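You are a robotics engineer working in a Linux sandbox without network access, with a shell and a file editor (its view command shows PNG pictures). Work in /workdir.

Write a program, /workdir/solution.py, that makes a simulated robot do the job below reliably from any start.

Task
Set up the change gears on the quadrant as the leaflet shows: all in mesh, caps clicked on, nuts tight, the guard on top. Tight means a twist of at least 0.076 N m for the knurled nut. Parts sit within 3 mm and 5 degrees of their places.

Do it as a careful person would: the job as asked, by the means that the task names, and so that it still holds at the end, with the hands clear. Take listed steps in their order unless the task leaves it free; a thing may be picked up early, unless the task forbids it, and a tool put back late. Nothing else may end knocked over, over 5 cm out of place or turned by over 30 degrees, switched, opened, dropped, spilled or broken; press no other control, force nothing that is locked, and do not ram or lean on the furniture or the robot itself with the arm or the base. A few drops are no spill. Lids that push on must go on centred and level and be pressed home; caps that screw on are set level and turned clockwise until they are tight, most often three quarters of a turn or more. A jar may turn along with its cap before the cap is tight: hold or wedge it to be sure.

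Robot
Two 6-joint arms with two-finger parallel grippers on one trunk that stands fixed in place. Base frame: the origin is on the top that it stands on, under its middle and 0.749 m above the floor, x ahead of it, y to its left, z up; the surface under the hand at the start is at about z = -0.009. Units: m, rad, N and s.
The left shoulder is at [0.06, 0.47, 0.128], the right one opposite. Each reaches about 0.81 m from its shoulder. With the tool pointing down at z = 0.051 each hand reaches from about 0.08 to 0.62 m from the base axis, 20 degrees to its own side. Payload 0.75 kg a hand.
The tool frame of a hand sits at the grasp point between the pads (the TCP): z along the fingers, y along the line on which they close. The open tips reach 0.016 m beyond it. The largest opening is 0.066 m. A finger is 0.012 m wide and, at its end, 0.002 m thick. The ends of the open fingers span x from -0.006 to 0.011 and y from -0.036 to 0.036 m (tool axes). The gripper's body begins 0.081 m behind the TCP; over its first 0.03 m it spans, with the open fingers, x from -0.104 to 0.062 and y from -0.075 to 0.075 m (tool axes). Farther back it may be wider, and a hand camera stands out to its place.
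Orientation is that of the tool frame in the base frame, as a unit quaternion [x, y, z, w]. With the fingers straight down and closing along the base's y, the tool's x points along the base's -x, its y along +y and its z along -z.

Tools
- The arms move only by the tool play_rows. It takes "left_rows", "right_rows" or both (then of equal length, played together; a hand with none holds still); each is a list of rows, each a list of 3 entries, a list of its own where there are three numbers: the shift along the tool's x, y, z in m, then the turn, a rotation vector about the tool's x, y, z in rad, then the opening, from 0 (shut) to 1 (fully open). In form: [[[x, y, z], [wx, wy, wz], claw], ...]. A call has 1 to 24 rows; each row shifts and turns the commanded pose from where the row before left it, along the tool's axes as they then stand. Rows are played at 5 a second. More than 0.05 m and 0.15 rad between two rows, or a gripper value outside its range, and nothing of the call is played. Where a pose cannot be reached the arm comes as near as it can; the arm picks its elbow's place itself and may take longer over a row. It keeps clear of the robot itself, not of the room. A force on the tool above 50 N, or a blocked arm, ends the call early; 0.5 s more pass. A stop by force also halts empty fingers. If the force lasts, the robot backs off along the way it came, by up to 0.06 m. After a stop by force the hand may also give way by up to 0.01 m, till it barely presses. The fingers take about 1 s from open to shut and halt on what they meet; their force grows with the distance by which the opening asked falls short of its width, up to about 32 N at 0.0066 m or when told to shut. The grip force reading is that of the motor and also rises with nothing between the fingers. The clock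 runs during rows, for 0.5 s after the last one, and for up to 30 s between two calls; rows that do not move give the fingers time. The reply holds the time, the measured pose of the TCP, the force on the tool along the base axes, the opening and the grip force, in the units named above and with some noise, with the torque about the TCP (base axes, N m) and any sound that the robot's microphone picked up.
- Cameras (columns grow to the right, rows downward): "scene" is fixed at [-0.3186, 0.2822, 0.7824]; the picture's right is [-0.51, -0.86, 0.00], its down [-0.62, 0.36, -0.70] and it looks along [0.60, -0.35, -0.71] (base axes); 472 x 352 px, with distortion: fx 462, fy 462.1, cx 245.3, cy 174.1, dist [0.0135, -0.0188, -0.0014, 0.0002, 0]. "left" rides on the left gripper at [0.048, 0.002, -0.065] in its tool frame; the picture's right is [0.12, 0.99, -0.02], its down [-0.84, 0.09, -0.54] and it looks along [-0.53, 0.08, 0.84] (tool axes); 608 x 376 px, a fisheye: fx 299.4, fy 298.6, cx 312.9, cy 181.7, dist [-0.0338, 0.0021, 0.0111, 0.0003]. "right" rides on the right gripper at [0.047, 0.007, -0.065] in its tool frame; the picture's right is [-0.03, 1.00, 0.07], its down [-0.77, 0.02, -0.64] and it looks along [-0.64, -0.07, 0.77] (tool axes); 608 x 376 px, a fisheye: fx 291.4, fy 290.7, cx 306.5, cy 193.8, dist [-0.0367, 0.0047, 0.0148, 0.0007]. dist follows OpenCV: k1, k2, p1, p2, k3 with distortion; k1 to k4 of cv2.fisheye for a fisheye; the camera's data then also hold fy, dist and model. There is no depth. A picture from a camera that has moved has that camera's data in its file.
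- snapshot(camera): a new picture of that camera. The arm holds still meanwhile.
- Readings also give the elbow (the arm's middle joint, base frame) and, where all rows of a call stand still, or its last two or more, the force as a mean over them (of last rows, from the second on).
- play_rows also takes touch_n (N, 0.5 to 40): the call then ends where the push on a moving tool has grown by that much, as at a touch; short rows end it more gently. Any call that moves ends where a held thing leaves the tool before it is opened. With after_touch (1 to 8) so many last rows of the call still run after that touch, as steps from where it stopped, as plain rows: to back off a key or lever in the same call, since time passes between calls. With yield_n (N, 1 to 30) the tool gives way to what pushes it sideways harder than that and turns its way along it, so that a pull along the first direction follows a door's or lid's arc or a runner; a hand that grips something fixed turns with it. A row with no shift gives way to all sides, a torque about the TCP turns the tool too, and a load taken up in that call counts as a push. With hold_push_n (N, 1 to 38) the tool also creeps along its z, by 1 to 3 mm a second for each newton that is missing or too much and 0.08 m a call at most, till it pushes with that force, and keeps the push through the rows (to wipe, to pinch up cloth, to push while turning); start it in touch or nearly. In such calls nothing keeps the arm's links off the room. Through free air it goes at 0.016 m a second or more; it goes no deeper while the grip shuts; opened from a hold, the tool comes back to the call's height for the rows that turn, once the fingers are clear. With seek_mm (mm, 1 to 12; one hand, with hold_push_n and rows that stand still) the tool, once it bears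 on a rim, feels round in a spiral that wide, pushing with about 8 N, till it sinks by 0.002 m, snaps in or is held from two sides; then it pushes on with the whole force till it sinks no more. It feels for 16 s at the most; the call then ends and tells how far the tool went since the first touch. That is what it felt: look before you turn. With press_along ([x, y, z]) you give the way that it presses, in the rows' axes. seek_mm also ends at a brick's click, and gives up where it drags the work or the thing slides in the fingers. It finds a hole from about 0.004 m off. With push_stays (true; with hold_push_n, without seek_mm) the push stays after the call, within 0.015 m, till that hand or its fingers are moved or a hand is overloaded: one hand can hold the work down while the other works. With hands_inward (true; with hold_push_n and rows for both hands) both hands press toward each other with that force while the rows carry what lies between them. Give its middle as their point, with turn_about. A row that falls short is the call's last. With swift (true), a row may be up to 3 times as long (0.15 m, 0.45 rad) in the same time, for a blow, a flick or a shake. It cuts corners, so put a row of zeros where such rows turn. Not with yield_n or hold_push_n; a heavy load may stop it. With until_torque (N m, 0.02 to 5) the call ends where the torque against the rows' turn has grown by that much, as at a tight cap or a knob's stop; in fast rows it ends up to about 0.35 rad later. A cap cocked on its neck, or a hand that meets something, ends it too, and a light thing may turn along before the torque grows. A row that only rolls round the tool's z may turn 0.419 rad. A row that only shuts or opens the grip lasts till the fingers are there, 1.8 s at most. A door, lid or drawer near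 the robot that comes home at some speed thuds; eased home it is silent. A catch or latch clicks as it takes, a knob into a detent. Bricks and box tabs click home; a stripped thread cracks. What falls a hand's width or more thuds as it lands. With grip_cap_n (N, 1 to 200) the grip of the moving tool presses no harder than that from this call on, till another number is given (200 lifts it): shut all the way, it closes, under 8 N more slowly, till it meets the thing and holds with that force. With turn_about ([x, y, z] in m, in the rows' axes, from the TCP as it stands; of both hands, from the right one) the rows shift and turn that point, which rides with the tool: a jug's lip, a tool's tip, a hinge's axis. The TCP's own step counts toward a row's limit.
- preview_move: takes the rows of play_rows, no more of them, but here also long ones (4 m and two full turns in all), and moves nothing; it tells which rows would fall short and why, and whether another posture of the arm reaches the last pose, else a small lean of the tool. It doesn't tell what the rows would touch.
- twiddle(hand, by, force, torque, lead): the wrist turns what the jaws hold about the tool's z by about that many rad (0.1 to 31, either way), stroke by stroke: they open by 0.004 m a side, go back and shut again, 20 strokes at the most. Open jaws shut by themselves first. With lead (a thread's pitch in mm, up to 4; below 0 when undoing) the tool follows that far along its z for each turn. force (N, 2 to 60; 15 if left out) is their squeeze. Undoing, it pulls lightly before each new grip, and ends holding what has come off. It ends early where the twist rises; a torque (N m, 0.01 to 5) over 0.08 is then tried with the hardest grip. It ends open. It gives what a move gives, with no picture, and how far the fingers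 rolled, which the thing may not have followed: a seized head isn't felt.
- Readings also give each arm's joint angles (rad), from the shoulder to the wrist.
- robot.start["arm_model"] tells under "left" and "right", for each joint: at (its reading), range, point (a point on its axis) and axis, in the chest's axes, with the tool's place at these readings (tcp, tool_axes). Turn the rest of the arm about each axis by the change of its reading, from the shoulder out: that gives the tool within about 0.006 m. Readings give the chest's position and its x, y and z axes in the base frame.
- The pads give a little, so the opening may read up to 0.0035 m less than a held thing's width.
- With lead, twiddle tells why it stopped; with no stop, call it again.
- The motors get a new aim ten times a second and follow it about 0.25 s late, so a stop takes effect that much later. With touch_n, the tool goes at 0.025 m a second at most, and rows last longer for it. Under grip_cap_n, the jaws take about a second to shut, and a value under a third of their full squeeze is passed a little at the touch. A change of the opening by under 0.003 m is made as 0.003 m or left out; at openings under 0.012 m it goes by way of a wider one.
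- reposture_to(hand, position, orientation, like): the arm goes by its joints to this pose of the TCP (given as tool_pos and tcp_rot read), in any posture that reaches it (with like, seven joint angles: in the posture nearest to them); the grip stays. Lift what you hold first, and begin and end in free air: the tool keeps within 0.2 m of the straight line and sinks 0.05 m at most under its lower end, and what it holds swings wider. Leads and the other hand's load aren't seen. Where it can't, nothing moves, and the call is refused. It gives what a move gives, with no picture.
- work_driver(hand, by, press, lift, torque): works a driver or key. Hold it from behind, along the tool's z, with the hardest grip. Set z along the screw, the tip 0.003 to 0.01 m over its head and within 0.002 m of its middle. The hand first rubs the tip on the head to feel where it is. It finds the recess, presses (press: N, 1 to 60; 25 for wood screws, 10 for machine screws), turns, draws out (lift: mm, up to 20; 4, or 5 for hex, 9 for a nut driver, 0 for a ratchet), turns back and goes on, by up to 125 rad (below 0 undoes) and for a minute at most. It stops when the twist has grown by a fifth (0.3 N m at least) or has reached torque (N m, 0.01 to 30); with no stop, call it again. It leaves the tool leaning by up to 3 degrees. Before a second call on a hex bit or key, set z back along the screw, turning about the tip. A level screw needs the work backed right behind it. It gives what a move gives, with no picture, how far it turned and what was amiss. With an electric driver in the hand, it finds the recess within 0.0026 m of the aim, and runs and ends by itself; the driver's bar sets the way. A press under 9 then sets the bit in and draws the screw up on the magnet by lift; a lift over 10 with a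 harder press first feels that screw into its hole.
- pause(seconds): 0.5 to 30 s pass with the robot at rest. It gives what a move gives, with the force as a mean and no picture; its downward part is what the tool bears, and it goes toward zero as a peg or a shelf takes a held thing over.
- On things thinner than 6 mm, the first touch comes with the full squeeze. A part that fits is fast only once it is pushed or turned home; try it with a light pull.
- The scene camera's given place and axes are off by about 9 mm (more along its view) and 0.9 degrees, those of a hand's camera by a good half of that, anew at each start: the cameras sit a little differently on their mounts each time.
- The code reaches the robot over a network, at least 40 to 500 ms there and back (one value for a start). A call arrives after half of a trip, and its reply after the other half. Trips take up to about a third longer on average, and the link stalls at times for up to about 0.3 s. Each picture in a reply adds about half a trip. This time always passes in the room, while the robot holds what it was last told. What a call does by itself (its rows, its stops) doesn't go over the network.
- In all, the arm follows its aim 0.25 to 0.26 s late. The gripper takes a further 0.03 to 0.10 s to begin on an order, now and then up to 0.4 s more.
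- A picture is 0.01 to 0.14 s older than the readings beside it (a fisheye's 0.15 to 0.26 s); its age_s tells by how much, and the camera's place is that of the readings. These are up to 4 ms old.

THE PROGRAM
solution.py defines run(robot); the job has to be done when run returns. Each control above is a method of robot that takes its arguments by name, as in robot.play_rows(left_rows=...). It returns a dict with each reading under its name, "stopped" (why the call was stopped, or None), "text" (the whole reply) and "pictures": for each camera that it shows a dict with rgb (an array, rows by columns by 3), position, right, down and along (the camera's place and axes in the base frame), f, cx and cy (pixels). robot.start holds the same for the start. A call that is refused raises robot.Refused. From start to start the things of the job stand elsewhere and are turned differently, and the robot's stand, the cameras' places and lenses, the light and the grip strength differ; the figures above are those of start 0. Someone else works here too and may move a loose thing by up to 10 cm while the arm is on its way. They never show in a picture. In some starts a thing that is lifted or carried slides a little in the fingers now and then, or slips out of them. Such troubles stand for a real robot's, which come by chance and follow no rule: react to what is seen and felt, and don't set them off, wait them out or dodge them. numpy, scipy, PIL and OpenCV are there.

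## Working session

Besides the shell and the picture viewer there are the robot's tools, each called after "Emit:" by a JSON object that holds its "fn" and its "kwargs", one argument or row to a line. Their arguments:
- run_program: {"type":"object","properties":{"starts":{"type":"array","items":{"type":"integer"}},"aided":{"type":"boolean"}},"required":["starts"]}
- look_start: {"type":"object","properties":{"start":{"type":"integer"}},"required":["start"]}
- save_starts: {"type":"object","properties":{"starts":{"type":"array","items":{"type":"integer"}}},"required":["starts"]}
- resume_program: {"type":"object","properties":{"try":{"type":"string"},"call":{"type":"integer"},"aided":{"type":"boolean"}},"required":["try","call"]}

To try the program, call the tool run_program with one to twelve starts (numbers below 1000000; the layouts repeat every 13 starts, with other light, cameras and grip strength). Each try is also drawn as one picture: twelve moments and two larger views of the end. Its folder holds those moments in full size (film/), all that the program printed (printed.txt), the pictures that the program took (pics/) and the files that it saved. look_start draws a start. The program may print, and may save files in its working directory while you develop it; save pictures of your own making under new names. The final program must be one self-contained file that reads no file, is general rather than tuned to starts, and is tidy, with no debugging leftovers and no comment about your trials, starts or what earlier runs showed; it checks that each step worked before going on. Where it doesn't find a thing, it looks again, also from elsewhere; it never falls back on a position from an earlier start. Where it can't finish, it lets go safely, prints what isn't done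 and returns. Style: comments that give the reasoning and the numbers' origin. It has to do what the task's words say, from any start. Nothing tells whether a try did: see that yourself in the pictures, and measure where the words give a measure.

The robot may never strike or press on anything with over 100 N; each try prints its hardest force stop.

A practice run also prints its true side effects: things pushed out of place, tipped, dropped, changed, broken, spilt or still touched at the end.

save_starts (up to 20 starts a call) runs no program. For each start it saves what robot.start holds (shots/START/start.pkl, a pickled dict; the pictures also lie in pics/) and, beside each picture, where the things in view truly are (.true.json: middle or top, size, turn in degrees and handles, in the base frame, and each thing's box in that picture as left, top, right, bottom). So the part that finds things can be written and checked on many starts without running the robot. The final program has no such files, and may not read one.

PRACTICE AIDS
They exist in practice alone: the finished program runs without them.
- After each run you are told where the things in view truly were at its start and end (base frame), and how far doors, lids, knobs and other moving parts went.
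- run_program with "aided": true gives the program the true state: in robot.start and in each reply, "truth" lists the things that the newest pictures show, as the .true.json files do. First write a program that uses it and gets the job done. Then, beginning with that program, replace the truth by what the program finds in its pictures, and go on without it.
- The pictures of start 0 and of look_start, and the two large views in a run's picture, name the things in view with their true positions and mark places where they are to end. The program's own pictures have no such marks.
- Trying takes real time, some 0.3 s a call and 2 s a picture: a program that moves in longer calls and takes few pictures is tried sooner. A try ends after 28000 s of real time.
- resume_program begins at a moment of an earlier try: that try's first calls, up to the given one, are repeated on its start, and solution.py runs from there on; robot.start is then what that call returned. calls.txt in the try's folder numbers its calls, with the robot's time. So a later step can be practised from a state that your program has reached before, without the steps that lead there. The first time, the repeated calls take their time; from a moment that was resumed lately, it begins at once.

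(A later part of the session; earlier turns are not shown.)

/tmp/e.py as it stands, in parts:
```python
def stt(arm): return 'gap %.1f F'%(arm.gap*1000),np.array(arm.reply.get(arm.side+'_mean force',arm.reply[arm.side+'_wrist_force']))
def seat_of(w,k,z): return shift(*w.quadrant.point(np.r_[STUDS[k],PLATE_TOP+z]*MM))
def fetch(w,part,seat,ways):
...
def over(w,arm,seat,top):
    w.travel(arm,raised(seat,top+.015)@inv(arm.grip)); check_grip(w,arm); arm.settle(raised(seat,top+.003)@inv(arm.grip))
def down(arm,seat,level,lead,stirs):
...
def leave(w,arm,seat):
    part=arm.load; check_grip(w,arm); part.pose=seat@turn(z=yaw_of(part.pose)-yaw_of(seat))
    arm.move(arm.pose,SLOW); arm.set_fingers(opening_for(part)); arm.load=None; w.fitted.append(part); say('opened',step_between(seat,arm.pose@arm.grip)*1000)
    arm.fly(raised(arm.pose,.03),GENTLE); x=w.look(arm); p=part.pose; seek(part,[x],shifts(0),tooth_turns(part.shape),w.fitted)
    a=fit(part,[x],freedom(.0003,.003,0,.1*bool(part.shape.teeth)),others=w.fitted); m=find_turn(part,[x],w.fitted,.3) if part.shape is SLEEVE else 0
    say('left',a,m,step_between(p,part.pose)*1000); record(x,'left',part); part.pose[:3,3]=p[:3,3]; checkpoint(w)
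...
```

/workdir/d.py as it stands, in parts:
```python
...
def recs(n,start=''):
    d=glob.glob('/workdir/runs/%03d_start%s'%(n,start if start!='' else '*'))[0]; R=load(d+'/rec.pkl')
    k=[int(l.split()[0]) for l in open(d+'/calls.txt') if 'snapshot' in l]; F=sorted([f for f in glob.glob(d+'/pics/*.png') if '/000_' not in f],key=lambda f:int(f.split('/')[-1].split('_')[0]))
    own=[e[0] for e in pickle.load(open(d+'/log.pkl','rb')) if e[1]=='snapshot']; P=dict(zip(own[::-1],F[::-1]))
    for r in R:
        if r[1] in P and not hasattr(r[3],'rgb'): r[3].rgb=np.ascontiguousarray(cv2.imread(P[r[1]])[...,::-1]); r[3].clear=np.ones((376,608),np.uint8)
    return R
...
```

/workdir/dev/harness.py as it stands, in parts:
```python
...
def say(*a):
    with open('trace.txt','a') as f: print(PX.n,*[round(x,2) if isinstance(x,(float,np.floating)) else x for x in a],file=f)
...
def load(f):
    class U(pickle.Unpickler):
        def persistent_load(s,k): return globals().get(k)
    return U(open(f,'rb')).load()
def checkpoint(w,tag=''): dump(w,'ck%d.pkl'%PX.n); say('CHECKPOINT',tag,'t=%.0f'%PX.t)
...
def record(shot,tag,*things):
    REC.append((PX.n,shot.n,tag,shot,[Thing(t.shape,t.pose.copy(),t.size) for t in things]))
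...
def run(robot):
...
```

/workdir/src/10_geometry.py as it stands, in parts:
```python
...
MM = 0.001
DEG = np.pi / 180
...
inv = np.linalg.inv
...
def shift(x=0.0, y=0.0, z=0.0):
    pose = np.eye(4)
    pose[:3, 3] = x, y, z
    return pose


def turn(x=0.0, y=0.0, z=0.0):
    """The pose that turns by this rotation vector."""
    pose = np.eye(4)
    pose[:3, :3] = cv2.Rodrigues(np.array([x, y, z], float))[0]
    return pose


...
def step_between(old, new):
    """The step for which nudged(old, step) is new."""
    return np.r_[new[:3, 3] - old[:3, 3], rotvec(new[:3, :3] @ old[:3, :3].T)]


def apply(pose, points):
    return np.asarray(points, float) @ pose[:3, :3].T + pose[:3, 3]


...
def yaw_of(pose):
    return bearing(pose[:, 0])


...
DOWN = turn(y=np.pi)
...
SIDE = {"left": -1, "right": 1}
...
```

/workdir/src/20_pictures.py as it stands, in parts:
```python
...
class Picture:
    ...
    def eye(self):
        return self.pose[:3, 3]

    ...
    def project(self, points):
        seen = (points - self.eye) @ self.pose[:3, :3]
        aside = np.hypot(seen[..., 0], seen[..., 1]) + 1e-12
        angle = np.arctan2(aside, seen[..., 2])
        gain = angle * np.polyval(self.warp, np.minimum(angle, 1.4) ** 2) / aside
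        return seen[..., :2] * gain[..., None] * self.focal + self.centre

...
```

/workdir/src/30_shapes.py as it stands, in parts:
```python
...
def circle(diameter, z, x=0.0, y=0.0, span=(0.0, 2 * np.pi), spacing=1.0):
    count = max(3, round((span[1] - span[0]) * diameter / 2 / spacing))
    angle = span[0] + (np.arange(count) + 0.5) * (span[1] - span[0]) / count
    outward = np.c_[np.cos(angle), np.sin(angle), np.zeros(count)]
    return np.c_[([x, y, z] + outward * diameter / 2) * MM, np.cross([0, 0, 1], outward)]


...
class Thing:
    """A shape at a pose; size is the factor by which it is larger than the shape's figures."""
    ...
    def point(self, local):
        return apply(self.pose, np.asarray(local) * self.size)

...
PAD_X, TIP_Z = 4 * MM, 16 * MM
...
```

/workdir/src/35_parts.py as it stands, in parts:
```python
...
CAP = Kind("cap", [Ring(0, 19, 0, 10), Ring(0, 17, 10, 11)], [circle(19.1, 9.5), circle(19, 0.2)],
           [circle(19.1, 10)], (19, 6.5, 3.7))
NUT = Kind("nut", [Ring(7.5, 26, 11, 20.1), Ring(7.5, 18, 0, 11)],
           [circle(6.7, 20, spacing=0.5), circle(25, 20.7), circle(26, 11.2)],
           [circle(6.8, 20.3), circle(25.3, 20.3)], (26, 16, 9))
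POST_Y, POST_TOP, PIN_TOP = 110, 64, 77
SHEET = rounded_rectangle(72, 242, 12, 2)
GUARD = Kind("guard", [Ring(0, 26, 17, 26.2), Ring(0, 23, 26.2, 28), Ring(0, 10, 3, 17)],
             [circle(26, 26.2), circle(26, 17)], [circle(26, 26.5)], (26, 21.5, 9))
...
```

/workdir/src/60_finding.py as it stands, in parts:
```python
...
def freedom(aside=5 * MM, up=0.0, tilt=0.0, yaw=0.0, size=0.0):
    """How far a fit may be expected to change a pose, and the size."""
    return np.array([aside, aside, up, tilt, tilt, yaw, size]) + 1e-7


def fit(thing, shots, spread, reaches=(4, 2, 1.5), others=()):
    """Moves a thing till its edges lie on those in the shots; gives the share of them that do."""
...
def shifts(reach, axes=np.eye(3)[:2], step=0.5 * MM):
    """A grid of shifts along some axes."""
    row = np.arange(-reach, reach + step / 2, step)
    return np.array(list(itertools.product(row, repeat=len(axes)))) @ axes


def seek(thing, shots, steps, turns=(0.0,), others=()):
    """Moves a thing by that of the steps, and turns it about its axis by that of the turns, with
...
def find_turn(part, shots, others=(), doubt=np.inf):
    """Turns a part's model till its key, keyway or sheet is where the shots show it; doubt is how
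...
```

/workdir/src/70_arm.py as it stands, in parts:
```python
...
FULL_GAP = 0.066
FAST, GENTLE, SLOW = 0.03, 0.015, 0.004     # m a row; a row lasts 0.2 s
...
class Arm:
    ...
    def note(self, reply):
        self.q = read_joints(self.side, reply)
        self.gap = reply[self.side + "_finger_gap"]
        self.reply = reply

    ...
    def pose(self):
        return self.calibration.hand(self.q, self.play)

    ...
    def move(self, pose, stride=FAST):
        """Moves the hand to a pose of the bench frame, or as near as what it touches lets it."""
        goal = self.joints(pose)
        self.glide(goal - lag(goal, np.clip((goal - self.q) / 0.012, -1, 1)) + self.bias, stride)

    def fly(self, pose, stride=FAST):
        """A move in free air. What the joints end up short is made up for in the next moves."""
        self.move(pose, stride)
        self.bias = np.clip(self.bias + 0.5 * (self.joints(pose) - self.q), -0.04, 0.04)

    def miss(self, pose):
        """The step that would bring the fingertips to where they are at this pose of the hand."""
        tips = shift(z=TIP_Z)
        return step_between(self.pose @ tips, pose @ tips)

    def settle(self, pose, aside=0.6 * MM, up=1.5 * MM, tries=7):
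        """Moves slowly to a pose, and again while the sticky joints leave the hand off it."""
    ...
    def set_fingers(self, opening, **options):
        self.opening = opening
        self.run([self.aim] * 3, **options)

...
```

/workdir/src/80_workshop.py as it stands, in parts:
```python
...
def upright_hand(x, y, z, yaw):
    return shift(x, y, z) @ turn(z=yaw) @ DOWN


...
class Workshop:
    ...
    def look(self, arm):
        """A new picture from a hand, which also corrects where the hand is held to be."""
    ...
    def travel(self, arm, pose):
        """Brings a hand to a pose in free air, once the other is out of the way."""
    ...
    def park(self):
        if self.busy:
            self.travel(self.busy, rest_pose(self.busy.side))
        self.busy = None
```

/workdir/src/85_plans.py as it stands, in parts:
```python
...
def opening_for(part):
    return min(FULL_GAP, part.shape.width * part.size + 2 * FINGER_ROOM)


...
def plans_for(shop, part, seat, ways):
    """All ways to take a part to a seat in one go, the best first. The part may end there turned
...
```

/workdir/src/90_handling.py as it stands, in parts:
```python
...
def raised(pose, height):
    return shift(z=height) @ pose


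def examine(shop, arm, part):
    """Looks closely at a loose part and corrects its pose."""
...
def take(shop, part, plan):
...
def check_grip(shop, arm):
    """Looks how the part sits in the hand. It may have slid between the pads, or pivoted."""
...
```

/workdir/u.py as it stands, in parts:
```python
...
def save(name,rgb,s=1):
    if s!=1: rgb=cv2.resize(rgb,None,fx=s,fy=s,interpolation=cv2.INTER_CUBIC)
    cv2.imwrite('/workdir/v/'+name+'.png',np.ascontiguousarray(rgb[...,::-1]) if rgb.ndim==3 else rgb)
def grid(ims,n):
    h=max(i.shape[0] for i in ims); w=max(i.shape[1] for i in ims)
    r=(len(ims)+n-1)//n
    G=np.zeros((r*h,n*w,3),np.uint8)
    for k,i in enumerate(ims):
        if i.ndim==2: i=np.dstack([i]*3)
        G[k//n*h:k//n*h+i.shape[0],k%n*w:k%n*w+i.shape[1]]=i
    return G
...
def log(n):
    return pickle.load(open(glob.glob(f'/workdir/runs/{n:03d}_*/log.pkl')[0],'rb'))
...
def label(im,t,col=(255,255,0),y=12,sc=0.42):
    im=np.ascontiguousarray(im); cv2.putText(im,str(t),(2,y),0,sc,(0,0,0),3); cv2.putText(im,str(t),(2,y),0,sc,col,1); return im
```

```bash
cd /workdir && cat /tmp/lib.py > /tmp/e.py; cat >> /tmp/e.py <<'E'
def main(robot,w):
    global W; W=w
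    for k in (2,):
        part=[p for p in w.loose if p.shape is CAP][0]; seat=seat_of(w,k,24)
        plan=fetch(w,part,seat,0); arm=plan.arm; seat=plan.seat
        over(w,arm,seat,.008)
        err=lambda:step_between(seat,arm.pose@arm.grip)*1000
        down(arm,seat,.005,.007,[(2,0)]); leave(w,arm,seat)
        arm.set_fingers(0.0); top=upright_hand(*seat[:2,3],seat[2,3]+.011*w.size+TIP_Z,65*DEG)@shift(x=-PAD_X)
        w.travel(arm,raised(top,.012)); w.look(arm); arm.settle(raised(top,.006))
        for z in (-2,-6,-10,-14,-18,-22):
            arm.move(raised(top,z*MM),SLOW); say('press',z,-arm.miss(top)*1000,*stt(arm))
            if 'snap' in arm.reply['text']: say(arm.reply.keys()); break
        p=arm.pose; x=w.look(arm); record(x,'pressed',part); say(step_between(p,arm.pose)*1000)
        arm.move(raised(top,.005),SLOW); arm.opening=FULL_GAP; arm.fly(raised(top,.03),GENTLE)
        x=w.look(arm); a=fit(part,[x],freedom(.0003,.003)); say('cap',a,step_between(seat,part.pose)*1000); record(x,'cap',part); checkpoint(w)
    part=[p for p in w.loose if p.shape is NUT][0]; seat=seat_of(w,0,24)
    plan=fetch(w,part,seat,0); arm=plan.arm; seat=plan.seat
    over(w,arm,seat,.007); w.seat=seat; checkpoint(w)
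    for z in (3,-1):
        arm.move(raised(seat,z*MM)@inv(arm.grip),SLOW); say('press',z,err(),*stt(arm))
    check_grip(w,arm); say(err(),arm.q)
    for i in range(3):
        arm.note(robot.twiddle(hand=arm.side,by=6.0,force=15,torque=.12,lead=1.25)); say('tw',err(),*stt(arm),arm.q,PX.t,arm.reply['stopped'])
        arm.load=None; x=w.look(arm); part.pose=seat; seek(part,[x],shifts(.008,np.eye(3)[2:])); a=fit(part,[x],freedom(.0003,.003,.02)); say('nut',a,step_between(seat,part.pose)*1000); record(x,'nut',part)
    say(arm.reply.keys())
E
./mk /tmp/e.py 015 560
```

```text
(no output)
```

Emit:
{"fn": "resume_program", "kwargs": {
  "try": "015_start2",
  "call": 560
}}

```text
start 2: the program ran to its end; ended at 1139 s after 78 calls; force stops 0; side effects: train spacer0 is still touched; train nut1 is still touched; picture: runs/016_start2/film.png
truly, at the start (base frame, m): black change wheel middle [0.071, -0.326, 0.003], turned -129.0 degrees; red change wheel middle [0.321, 0.058, 0.003], turned 14.0 degrees; gold change wheel middle [0.134, -0.174, 0.003], turned 159.0 degrees; green change wheel middle [0.146, 0.197, 0.003], turned -137.0 degrees; silver change wheel middle [0.36, 0.154, 0.003], turned -8.0 degrees; blue change wheel middle [0.156, 0.063, 0.003], turned 175.0 degrees; keyed sleeve middle [0.352, -0.39, 0.01], turned -90.0 degrees; keyed sleeve middle [0.168, -0.111, 0.01], turned 18.0 degrees; keyed sleeve middle [0.287, -0.177, 0.01], turned 153.0 degrees; keyed sleeve middle [0.247, -0.212, 0.01], turned 177.0 degrees; spacing collar middle [0.236, 0.176, 0.003], turned -100.0 degrees; spacing collar middle [0.178, -0.234, 0.003], turned -103.0 degrees; gear guard middle [0.383, -0.113, 0.012], turned -101.0 degrees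; knurled nut middle [0.264, -0.339, 0.009], turned 170.0 degrees; retaining cap middle [0.413, 0.221, 0.004], turned 120.0 degrees; knurled nut middle [0.328, -0.017, 0.009], turned -94.0 degrees
truly, at the end (base frame, m): black change wheel middle [0.226, -0.002, 0.021], turned -118.0 degrees; red change wheel middle [0.241, -0.039, 0.021], turned -131.0 degrees; green change wheel middle [0.237, -0.114, 0.021], turned -103.0 degrees; silver change wheel middle [0.241, -0.039, 0.03], turned -132.0 degrees; blue change wheel middle [0.223, -0.076, 0.03], turned -104.0 degrees; keyed sleeve middle [0.237, -0.114, 0.024], turned -101.0 degrees; keyed sleeve middle [0.226, -0.002, 0.024], turned -120.0 degrees; spacing collar middle [0.226, -0.002, 0.03], turned -119.0 degrees; spacing collar middle [0.237, -0.114, 0.03], turned -99.0 degrees; gear guard middle [0.383, -0.2, 0.012], turned -101.0 degrees; knurled nut middle [0.264, -0.339, 0.009], turned 170.0 degrees; retaining cap middle [0.241, -0.039, 0.041], turned 79.0 degrees; knurled nut middle [0.227, -0.002, 0.051], turned 27.0 degrees; retaining cap middle [0.222, -0.075, 0.041], turned -85.0 degrees; leaflet middle [0.594, -0.2, 0.127], turned -93.0 degrees
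calls 638 real 212 cpu 6
```

```bash
cd /workdir && ./tr 16 | grep -v -e ' open ' -e examine -e settle | sed -E 's/held \[([0-9.]+) [^]]*\]/held \1/'
```

```text
564 PLAN cap right 5.63 lean 12.0 yaw 65.0
567 turn inf 0.0
573 shut 18.42 17.3
575 held 0.71 [-0.29 -0.09 0.43 9.88 -3.56 2.05]
579 held 0.69 [0.08 0.07 -0.11 -9.14 1.14 -1.96]
583 down 5.0 [0.09 0.5 1.72 5.39 -4.4 0.67] gap 17.3 F [1. 4.4 16.3]
584 held 0.69 [-0.03 -0.06 0.03 5.17 -1.82 1.07]
586 opened [0.17 0.67 1.35 5.12 -11. 0.99]
588 left 0.81 0 [0.05 0.22 2.15 -0. 0. -0.]
588 CHECKPOINT t=897
596 press -2 [-0.14 1.16 2.17 7.8 -0.74 -0.32] gap 0.0 F [-0.4 -2. 8.4]
597 press -6 [-0.14 1.14 1.98 8.81 -1.43 -0.19] gap 0.0 F [-1.8 -2.1 18.1]
598 press -10 [-0.2 0.91 2.19 18.29 -5.21 -0.49] gap 0.0 F [-1. -4.1 22.2]
599 ! play_rows heard: snap
599 press -14 [-0.16 0.81 1.33 18.87 -5.51 -0.63] gap 0.0 F [-4.2 -7.8 27.1]
599 dict_keys(['stopped', 'text', 'time_s', 'left_tool_pos', 'left_tcp_rot', 'left_wrist_force', 'left_torque', 'left_finger_gap', 'left_grasp_force', 'left_joint angles', 'left_elbow', 'right_tool_pos', 'right_tcp_rot', 'right_wrist_force', 'right_torque', 'right_finger_gap', 'right_grasp_force', 'right_joint angles', 'right_elbow', "right joints allow a turn about the tool's z of", 'chest position', 'chest axes', 'heard', 'pictures'])
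600 [0.15 -0.07 -0.18 -0.56 0.1 0.14]
603 cap 0.81 [0.01 -0.01 0.73 0. -0. 0.84]
603 CHECKPOINT t=919
604 PLAN nut right 0.04 lean 0.0 yaw 85.0
607 turn inf 0.0
618 shut 25.21 23.7
620 held 0.58 [-0.72 -0.12 0.63 2.4 2.08 0.]
623 held 0.56 [-0.12 -0.08 0.05 1.87 -3.07 -0.]
629 CHECKPOINT t=956
630 press 3 [0.28 0.84 6.47 2.29 -0.27 -2.34] gap 23.7 F [-1.7 -3.7 9.8]
631 press -1 [0.3 0.83 6.48 2.36 -0.12 -0.96] gap 23.7 F [-0.9 -1.9 14.3]
632 held 0.59 [0. 0.02 0.28 7.15 -5.35 -0.02]
632 [0.22 0.74 6.19 7.26 -7.41 -2.24] [1.24 0.57 1.28 -0.06 1.31 -0.24]
633 ! twiddle fingers rolled: 2.985 / strokes: 5
633 tw [4.02 -2.49 -3.97 -43.82 -32.77 -2438.26] gap 65.9 F [0.79 3.19 2.55] [1.23 0.61 1.26 -0.04 1.33 2.19] 1024.2 None
634 nut 0.63 [0.08 -0.2 6.4 5.62 10.14 -0.]
635 ! twiddle fingers rolled: 2.217 / strokes: 5 / stopped: the arm has no room for the strokes
635 tw [-0.32 -3.12 -2.47 -69.22 -35.66 -2976.74] gap 21.8 F [3.8 8.6 0.4] [1.23 0.6 1.26 -0.03 1.33 2.72] 1078.8 the arm has no room for the strokes
636 nut 0.68 [0.16 -0.37 5.88 8.16 2.82 0.]
637 ! twiddle fingers rolled: 5.48 / strokes: 4 / stopped: the grip shut on nothing
637 tw [-0.7 -3.59 -6.23 78.9 38.11 3134.15] gap 21.8 F [0.16 0.85 -0.53] [1.22 0.6 1.27 -0.02 1.32 2.89] 1138.2 the grip shut on nothing
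638 nut 0.62 [0.05 -0.47 4.93 6.06 1.35 0.]
638 dict_keys(['stopped', 'text', 'time_s', 'left_tool_pos', 'left_tcp_rot', 'left_wrist_force', 'left_mean force', 'left_torque', 'left_finger_gap', 'left_grasp_force', 'left_joint angles', 'left_elbow', 'right_tool_pos', 'right_tcp_rot', 'right_wrist_force', 'right_mean force', 'right_torque', 'right_finger_gap', 'right_grasp_force', 'right_joint angles', 'right_elbow', 'chest position', 'chest axes', 'fingers rolled', 'strokes', 'pictures'])
```

```bash
cd /workdir && cat /tmp/lib.py > /tmp/e.py; cat >> /tmp/e.py <<'E'
def roll(arm,to,step=.4,**o):
    n=int(abs(to-arm.aim[5])/step)+1
    try: arm.run([np.r_[arm.aim[:5],a] for a in [*np.linspace(arm.aim[5],to,n+1)[1:],to,to,to]],**o)
    except Trouble as e: say(e); return False
    return True
def main(robot,w):
    global W; W=w
    arm=w.arms[1]; part=arm.load; seat=w.seat; s=SIDE[arm.side]
    err=lambda:step_between(seat,arm.pose@arm.grip)[:3]*1000
    tq=lambda:(arm.reply[arm.side+'_torque'],arm.reply[arm.side+'_grasp_force'],round((arm.aim-arm.q)[5]*1000,1))
    arm.fly(raised(arm.pose,.005),SLOW); roll(arm,-2.6*s); check_grip(w,arm); seat=seat@turn(z=yaw_of(part.pose)-yaw_of(seat))
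    arm.settle(raised(seat,.011)@inv(arm.grip)); arm.move(raised(seat,.003)@inv(arm.grip),SLOW); say('on',err(),*stt(arm),*tq(),arm.grip[:3,3]*1000)
    hand=upright_hand(0,0,NUT.waist*w.size+TIP_Z-NUT.bite,yaw_of(arm.pose@DOWN))
    for i in range(9):
        arm.set_fingers(0.0,grip_cap_n=14); say('shut',*stt(arm),*tq())
        ok=roll(arm,2.6*s,.3,until_torque=.12); say('rolled',arm.q[5],err(),*stt(arm),*tq())
        if not ok:
            checkpoint(w)
            for d in (0,.01,.01,.02,.04,.08,.16):
                roll(arm,arm.aim[5]+d*s); say(' more',d,*tq())
        arm.set_fingers(opening_for(part)); arm.load=None
        roll(arm,-2.6*s)
        x=w.look(arm); part.pose=seat; seek(part,[x],shifts(.008,np.eye(3)[2:])); a=fit(part,[x],freedom(.0002,.003,.02)); say('nut',a,step_between(seat,part.pose)*1000); record(x,'nut',part)
        if not ok: break
        arm.settle(shift(*part.pose[:3,3])@hand,.001)
    checkpoint(w)
E
./mk /tmp/e.py 016 629
```

```text
(no output)
```

Emit:
{"fn": "resume_program", "kwargs": {
  "try": "016_start2",
  "call": 629
}}

```text
start 2: the program ran to its end; ended at 1104 s after 70 calls; force stops 0; side effects: the hand isn't clear of train cap0; picture: runs/017_start2/film.png
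truly, at the start (base frame, m): black change wheel middle [0.071, -0.326, 0.003], turned -129.0 degrees; red change wheel middle [0.321, 0.058, 0.003], turned 14.0 degrees; gold change wheel middle [0.134, -0.174, 0.003], turned 159.0 degrees; green change wheel middle [0.146, 0.197, 0.003], turned -137.0 degrees; silver change wheel middle [0.36, 0.154, 0.003], turned -8.0 degrees; blue change wheel middle [0.156, 0.063, 0.003], turned 175.0 degrees; keyed sleeve middle [0.352, -0.39, 0.01], turned -90.0 degrees; keyed sleeve middle [0.168, -0.111, 0.01], turned 18.0 degrees; keyed sleeve middle [0.287, -0.177, 0.01], turned 153.0 degrees; keyed sleeve middle [0.247, -0.212, 0.01], turned 177.0 degrees; spacing collar middle [0.236, 0.176, 0.003], turned -100.0 degrees; spacing collar middle [0.178, -0.234, 0.003], turned -103.0 degrees; gear guard middle [0.383, -0.113, 0.012], turned -101.0 degrees; knurled nut middle [0.264, -0.339, 0.009], turned 170.0 degrees; retaining cap middle [0.413, 0.221, 0.004], turned 120.0 degrees; knurled nut middle [0.328, -0.017, 0.009], turned -94.0 degrees
truly, at the end (base frame, m): black change wheel middle [0.227, -0.002, 0.021], turned -117.0 degrees; red change wheel middle [0.241, -0.039, 0.021], turned -131.0 degrees; green change wheel middle [0.237, -0.114, 0.021], turned -103.0 degrees; silver change wheel middle [0.241, -0.039, 0.03], turned -132.0 degrees; blue change wheel middle [0.223, -0.076, 0.03], turned -104.0 degrees; keyed sleeve middle [0.237, -0.114, 0.024], turned -101.0 degrees; keyed sleeve middle [0.227, -0.002, 0.024], turned -119.0 degrees; spacing collar middle [0.227, -0.002, 0.03], turned -118.0 degrees; spacing collar middle [0.237, -0.114, 0.03], turned -99.0 degrees; gear guard middle [0.383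, -0.2, 0.012], turned -101.0 degrees; knurled nut middle [0.264, -0.339, 0.009], turned 170.0 degrees; retaining cap middle [0.241, -0.039, 0.041], turned 80.0 degrees; knurled nut middle [0.227, -0.002, 0.046], turned 4.0 degrees; leaflet middle [0.594, -0.2, 0.127], turned -93.0 degrees
calls 699 real 116 cpu 2
```

```bash
cd /workdir && ./tr 17 | grep -v -e ' open ' -e examine -e settle | sed -E 's/held \[([0-9.]+) [^]]*\]/held \1/'
```

```text
632 held 0.6 [1.21 0.05 0.12 -3.08 12.49 0.06]
640 on [0.8 0.67 7.94] gap 23.7 F [0.7 -0.7 5.9] [-0.28, 0.1, 0.04] 32.8 3.4 [-0.03 -0.15 22.32]
641 shut gap 24.0 F [2.09 4.22 9.55] [-0.23, 0.17, -0.05] 14.3 4.0
642 rolled 2.6 [-0.28 0.96 4.66] gap 24.0 F [0.76 0.97 4.9] [-0.24, 0.26, -0.05] 14.2 0.8
645 nut 0.64 [-0.15 -0.09 5.84 12.58 -10.43 -0.01]
647 shut gap 24.3 F [4. 10.54 -0.64] [0.16, -0.01, 0.01] 12.3 5.5
648 rolled 2.59 [0.2 0.09 4.75] gap 24.3 F [4.26 11.9 -0.2] [-0.22, 0.11, 0.02] 12.5 11.9
651 nut 0.61 [-0.05 -0.13 5.09 5.1 -11.92 -0.01]
656 shut gap 24.0 F [1.45 5.98 -0.34] [0.15, -0.13, 0.06] 12.9 4.8
657 rolled 2.59 [-0.33 0.1 4.45] gap 24.0 F [0.1 1.9 -0.48] [-0.1, 0.12, -0.03] 12.9 11.9
660 nut 0.64 [-0.12 -0.17 4.23 -2.53 -11.48 -0.01]
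663 shut gap 24.3 F [0.15 -0.16 0.32] [0.22, -0.04, -0.01] 12.6 1.0
664 rolled 2.59 [-0.13 -0.29 4.09] gap 24.3 F [1.11 3.4 -0.01] [-0.19, 0.19, 0.01] 13.1 5.7
667 nut 0.61 [0.01 -0.14 3.82 -14.34 0.86 0.]
669 shut gap 24.0 F [-0.03 -0.36 -0.09] [0.03, -0.02, -0.03] 12.5 1.9
670 rolled 2.6 [0.05 -0.27 4.27] gap 24.0 F [1.35 4.12 0.09] [-0.13, 0.13, -0.02] 12.2 4.8
673 nut 0.65 [-0.1 -0.18 2.65 2.67 -10.49 -0.]
676 shut gap 24.0 F [-2.27 -5.56 -0.07] [0.18, -0.25, 0.08] 12.4 1.6
677 rolled 2.59 [0.1 -0.09 3.25] gap 24.0 F [-0.9 -2.89 0.19] [0.11, -0.08, 0.06] 12.7 8.1
680 nut 0.7 [-0.03 -0.14 1.86 3.28 -16.56 -0.]
682 shut gap 24.3 F [0.66 2.7 1.66] [-0.29, 0.04, 0.02] 12.6 1.9
683 rolled 2.59 [0.39 -0.22 2.3] gap 24.3 F [-1.07 -2.45 0.14] [-0.3, 0.02, 0.06] 13.3 7.7
686 nut 0.64 [-0. -0.15 1.22 -7.19 -4.87 -0.01]
688 shut gap 24.3 F [-0.99 -2.24 0.85] [0.31, -0.07, 0.01] 12.7 -2.7
689 ! play_rows stopped in row 12 (right hand): the torque grew by the amount asked; the commanded pose is now the measured one
689 the right arm halted: stopped in row 12 (right hand): the torque grew by the amount asked; the commanded pose is now the measured one
689 rolled 0.68 [1.35 1.4 1.42] gap 24.3 F [-0.3 0.9 2.8] [-0.25, 0.06, -0.1] 11.9 0.0
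689 CHECKPOINT t=1088
690 more 0 [-0.25, 0.07, -0.08] 11.8 5.3
691 more 0.01 [-0.02, 0.02, 0.02] 12.7 22.6
692 more 0.01 [0.07, 0.0, 0.06] 11.7 29.3
693 more 0.02 [0.2, -0.01, 0.03] 12.0 28.5
694 more 0.04 [0.21, -0.04, 0.07] 11.7 28.4
695 more 0.08 [0.17, -0.17, 0.13] 11.9 31.3
696 more 0.16 [-0.22, 0.1, 0.06] 12.5 30.5
699 nut 0.64 [-0.17 -0.01 0.81 9.4 2.44 0.01]
699 CHECKPOINT t=1103
```

```bash
cd /workdir && sed -n '/^def roll/,/return True/p' /tmp/e.py >> /tmp/lib.py; cat /tmp/lib.py > /tmp/e.py; cat >> /tmp/e.py <<'E'
def main(robot,w):
    global W; W=w
    arm=w.arms[1]; seat=w.seat; s=SIDE[arm.side]
    tq=lambda:(arm.reply[arm.side+'_torque'][2],arm.reply[arm.side+'_grasp_force'],round((arm.aim-arm.q)[5]*1000,1))
    nut=lambda:[(t['centre'],t['yaw']) for t in w.look(arm).truth if 'nut' in t['name'] and t['centre'][2]>.03]
    hand=upright_hand(0,0,NUT.waist*w.size+TIP_Z-NUT.bite,yaw_of(arm.pose@DOWN)); arm.settle(shift(*seat[:3,3])@hand,.001)
    try: say(nut())
    except Exception: say(str(PX.truth)[:300]); nut=lambda:0
    for cap,t in ((14,.1),(14,.16),(22,.16),(22,.24),(200,.24),(200,.32),(200,.45),(200,.6)):
        arm.set_fingers(0.0,grip_cap_n=cap); q=arm.q[5]
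        ok=roll(arm,arm.aim[5]+.5*s,.03,until_torque=t); say(cap,t,'rolled',arm.q[5]-q,*tq(),nut())
        arm.set_fingers(.033)
    arm.fly(raised(arm.pose,.04),GENTLE); w.fitted.append(Thing(NUT,seat,w.size))
    part=[p for p in w.loose if p.shape is GUARD][0]; part.pose=shift(y=-.087)@part.pose; seat=w.quadrant.pose@shift(z=POST_TOP*MM*w.size)
    plan=[p for p in plans_for(w,part,seat,2) if abs(p.hand[1,0])<.1][0]; arm=plan.arm; say(plan.cost,arm.side,yaw_of(part.pose@plan.hand@DOWN)/DEG)
    arm.opening=FULL_GAP; w.travel(arm,raised(part.pose@plan.hand,.04)); x=examine(w,arm,part); say(find_turn(part,[x],doubt=.5),yaw_of(part.pose)/DEG)
    take(w,part,plan); seat=w.seat=plan.seat; checkpoint(w)
    over(w,arm,seat,.013); check_grip(w,arm); checkpoint(w)
    down(arm,seat,.002,.003,[(2,1),(3,2)]); leave(w,arm,seat); arm.fly(raised(arm.pose,.05)); record(w.look(arm),'high',part); w.park()
E
./mk /tmp/e.py 017 699
```

```text
(no output)
```

Emit:
{"fn": "resume_program", "kwargs": {
  "try": "017_start2",
  "call": 699,
  "aided": true
}}

```text
start 2: the program ran to its end; ended at 1235 s after 70 calls; force stops 0; side effects: none; picture: runs/018_start2/film.png
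truly, at the start (base frame, m): black change wheel middle [0.071, -0.326, 0.003], turned -129.0 degrees; red change wheel middle [0.321, 0.058, 0.003], turned 14.0 degrees; gold change wheel middle [0.134, -0.174, 0.003], turned 159.0 degrees; green change wheel middle [0.146, 0.197, 0.003], turned -137.0 degrees; silver change wheel middle [0.36, 0.154, 0.003], turned -8.0 degrees; blue change wheel middle [0.156, 0.063, 0.003], turned 175.0 degrees; keyed sleeve middle [0.352, -0.39, 0.01], turned -90.0 degrees; keyed sleeve middle [0.168, -0.111, 0.01], turned 18.0 degrees; keyed sleeve middle [0.287, -0.177, 0.01], turned 153.0 degrees; keyed sleeve middle [0.247, -0.212, 0.01], turned 177.0 degrees; spacing collar middle [0.236, 0.176, 0.003], turned -100.0 degrees; spacing collar middle [0.178, -0.234, 0.003], turned -103.0 degrees; gear guard middle [0.383, -0.113, 0.012], turned -101.0 degrees; knurled nut middle [0.264, -0.339, 0.009], turned 170.0 degrees; retaining cap middle [0.413, 0.221, 0.004], turned 120.0 degrees; knurled nut middle [0.328, -0.017, 0.009], turned -94.0 degrees
truly, at the end (base frame, m): black change wheel middle [0.227, -0.002, 0.021], turned -117.0 degrees; red change wheel middle [0.241, -0.039, 0.021], turned -131.0 degrees; green change wheel middle [0.237, -0.114, 0.021], turned -103.0 degrees; silver change wheel middle [0.241, -0.039, 0.03], turned -132.0 degrees; blue change wheel middle [0.223, -0.076, 0.03], turned -104.0 degrees; spacing collar middle [0.227, -0.002, 0.03], turned -118.0 degrees; spacing collar middle [0.237, -0.114, 0.03], turned -99.0 degrees; gear guard middle [0.232, -0.062, 0.074], turned -93.0 degrees; knurled nut middle [0.264, -0.339, 0.009], turned 170.0 degrees; retaining cap middle [0.241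, -0.039, 0.041], turned 83.0 degrees; knurled nut middle [0.227, -0.002, 0.046], turned 71.0 degrees; retaining cap middle [0.222, -0.075, 0.041], turned -85.0 degrees; clipboard middle [0.522, -0.568, 0.008], turned -98.0 degrees; calculator middle [0.559, 0.458, 0.008], turned -94.0 degrees; leaflet middle [0.594, -0.2, 0.127], turned -93.0 degrees
calls 769 real 112 cpu 5
```

```bash
cd /workdir && ./tr 18 | grep -v -e ' open ' -e halted -e settle | sed -E 's/held \[([0-9.]+) [^]]*\]/held \1/' | cut -c1-150
```

```text
706 [([0.227, -0.002, 0.046], 4.0)]
708 ! play_rows stopped in row 9 (right hand): the torque grew by the amount asked; the commanded pose is now the measured one
709 14 0.1 rolled 0.19 -0.12 12.0 0.0 [([0.227, -0.002, 0.046], 5.0)]
712 ! play_rows stopped in row 17 (right hand): the torque grew by the amount asked; the commanded pose is now the measured one
713 14 0.16 rolled 0.44 -0.04 13.9 0.0 [([0.227, -0.002, 0.046], 4.0)]
716 ! play_rows stopped in row 8 (right hand): the torque grew by the amount asked; the commanded pose is now the measured one
717 22 0.16 rolled 0.17 -0.08 18.1 0.0 [([0.227, -0.002, 0.046], 4.0)]
721 22 0.24 rolled 0.48 0.08 17.8 17.9 [([0.227, -0.002, 0.046], 4.0)]
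724 ! play_rows stopped in row 12 (right hand): the torque grew by the amount asked; the commanded pose is now the measured one
725 200 0.24 rolled 0.29 0.01 33.2 0.0 [([0.227, -0.002, 0.046], 4.0)]
728 ! play_rows stopped in row 9 (right hand): the held thing left the tool; the commanded pose is now the measured one
729 200 0.32 rolled 0.24 -0.02 24.1 0.0 [([0.227, -0.002, 0.046], 48.0)]
733 200 0.45 rolled 0.5 0.01 25.2 2.3 [([0.227, -0.002, 0.046], 67.0)]
737 200 0.6 rolled 0.5 -0.04 25.2 -0.4 [([0.227, -0.002, 0.046], 68.0)]
739 0.4 right -6.0
742 examine guard 0.68 0.22
742 0.1 169.0
744 examine guard 0.59 0.24
747 examine guard 0.52 0.41
748 shut 25.21 23.7
750 held 0.49 [-0.4 -0.01 -0.54 -2.88 -10.74 0.02]
750 CHECKPOINT t=1203
753 held 0.42 [-0.31 0.23 -0.43 -11.11 -26.11 -0.1]
758 held 0.49 [-0.28 0.2 0. -8.55 -12.37 -0.09]
758 CHECKPOINT t=1215
759 down 2.0 [0.24 0.31 2.11 10.36 3.28 1.37] gap 23.7 F [-1.4 -4.6 7.3]
760 held 0.48 [-0.1 0.14 -0.01 -10.07 -3.53 -0.47]
760 seen [0.3 0.56 1.7 20.55 1.73 3.24] hand [0.01 0.12 -0.42 -0.02 1.57 1.83]
761 held 0.49 [0.08 0.29 -0.08 -14.93 2.21 -0.8]
763 opened [0.79 0.9 0.93 33.98 7.5 -0.75]
765 left 0.56 0 [0.41 0.46 -0.46 -0. 0. -0.]
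765 CHECKPOINT t=1224
```

```bash
cd /workdir && cat > /tmp/a.py <<'E'
exec(open('d.py').read())
w=load('runs/017_start2/ck699.pkl'); a=w.arms[1]
for n,name,kw,r in log(18):
    if name=='play_rows' and 706<n<735 and ('until_torque' in kw or 'grip_cap_n' in kw):
        a.note(r); print(n,apply(inv(a.pose),w.seat[:3,3]+[0,0,.0155])*1000,a.gap,r.get('heard'))
R=recs(18); ims=[]
for _,k,tag,x,T in R:
    if k in (742,750,758,760):
        im=x.rgb.copy(); g=T[0]
        for P in g.point(np.vstack([SHEET[::3]]+[circle(16,3,0,y,spacing=4) for y in (110,-110)])[:,:3]): cv2.circle(im,tuple(np.int32(x.project(P))),0,(0,255,255),-1)
        ims.append(label(im,'%d %s'%(k,tag)))
save('a',grid(ims,2),1.5)
E
python /tmp/a.py
```

```text
707 [ 0.74 -0.21  8.05] 0.0243 None
708 [ 0.39 -0.3   8.04] 0.024 None
711 [ 0.33 -0.01  8.1 ] 0.024 None
712 [-1.16 -0.05  8.24] 0.0243 None
715 [-1.59  0.03  8.13] 0.024 None
716 [-3.42 -0.25  8.21] 0.0237 None
719 [-3.6  -0.09  8.08] 0.0234 None
720 [-10.31  -0.19   7.65] 0.0192 None
723 [-4.49 -0.12  7.53] 0.023 None
724 [-7.73 -0.14  7.32] 0.0214 None
727 [-7.73 -0.14  7.32] 0.0214 None
728 [-19.14   5.56   5.8 ] 0.0 None
731 [-19.     5.69   5.74] 0.0 None
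732 [-15.32  15.56   5.63] 0.0 None
```

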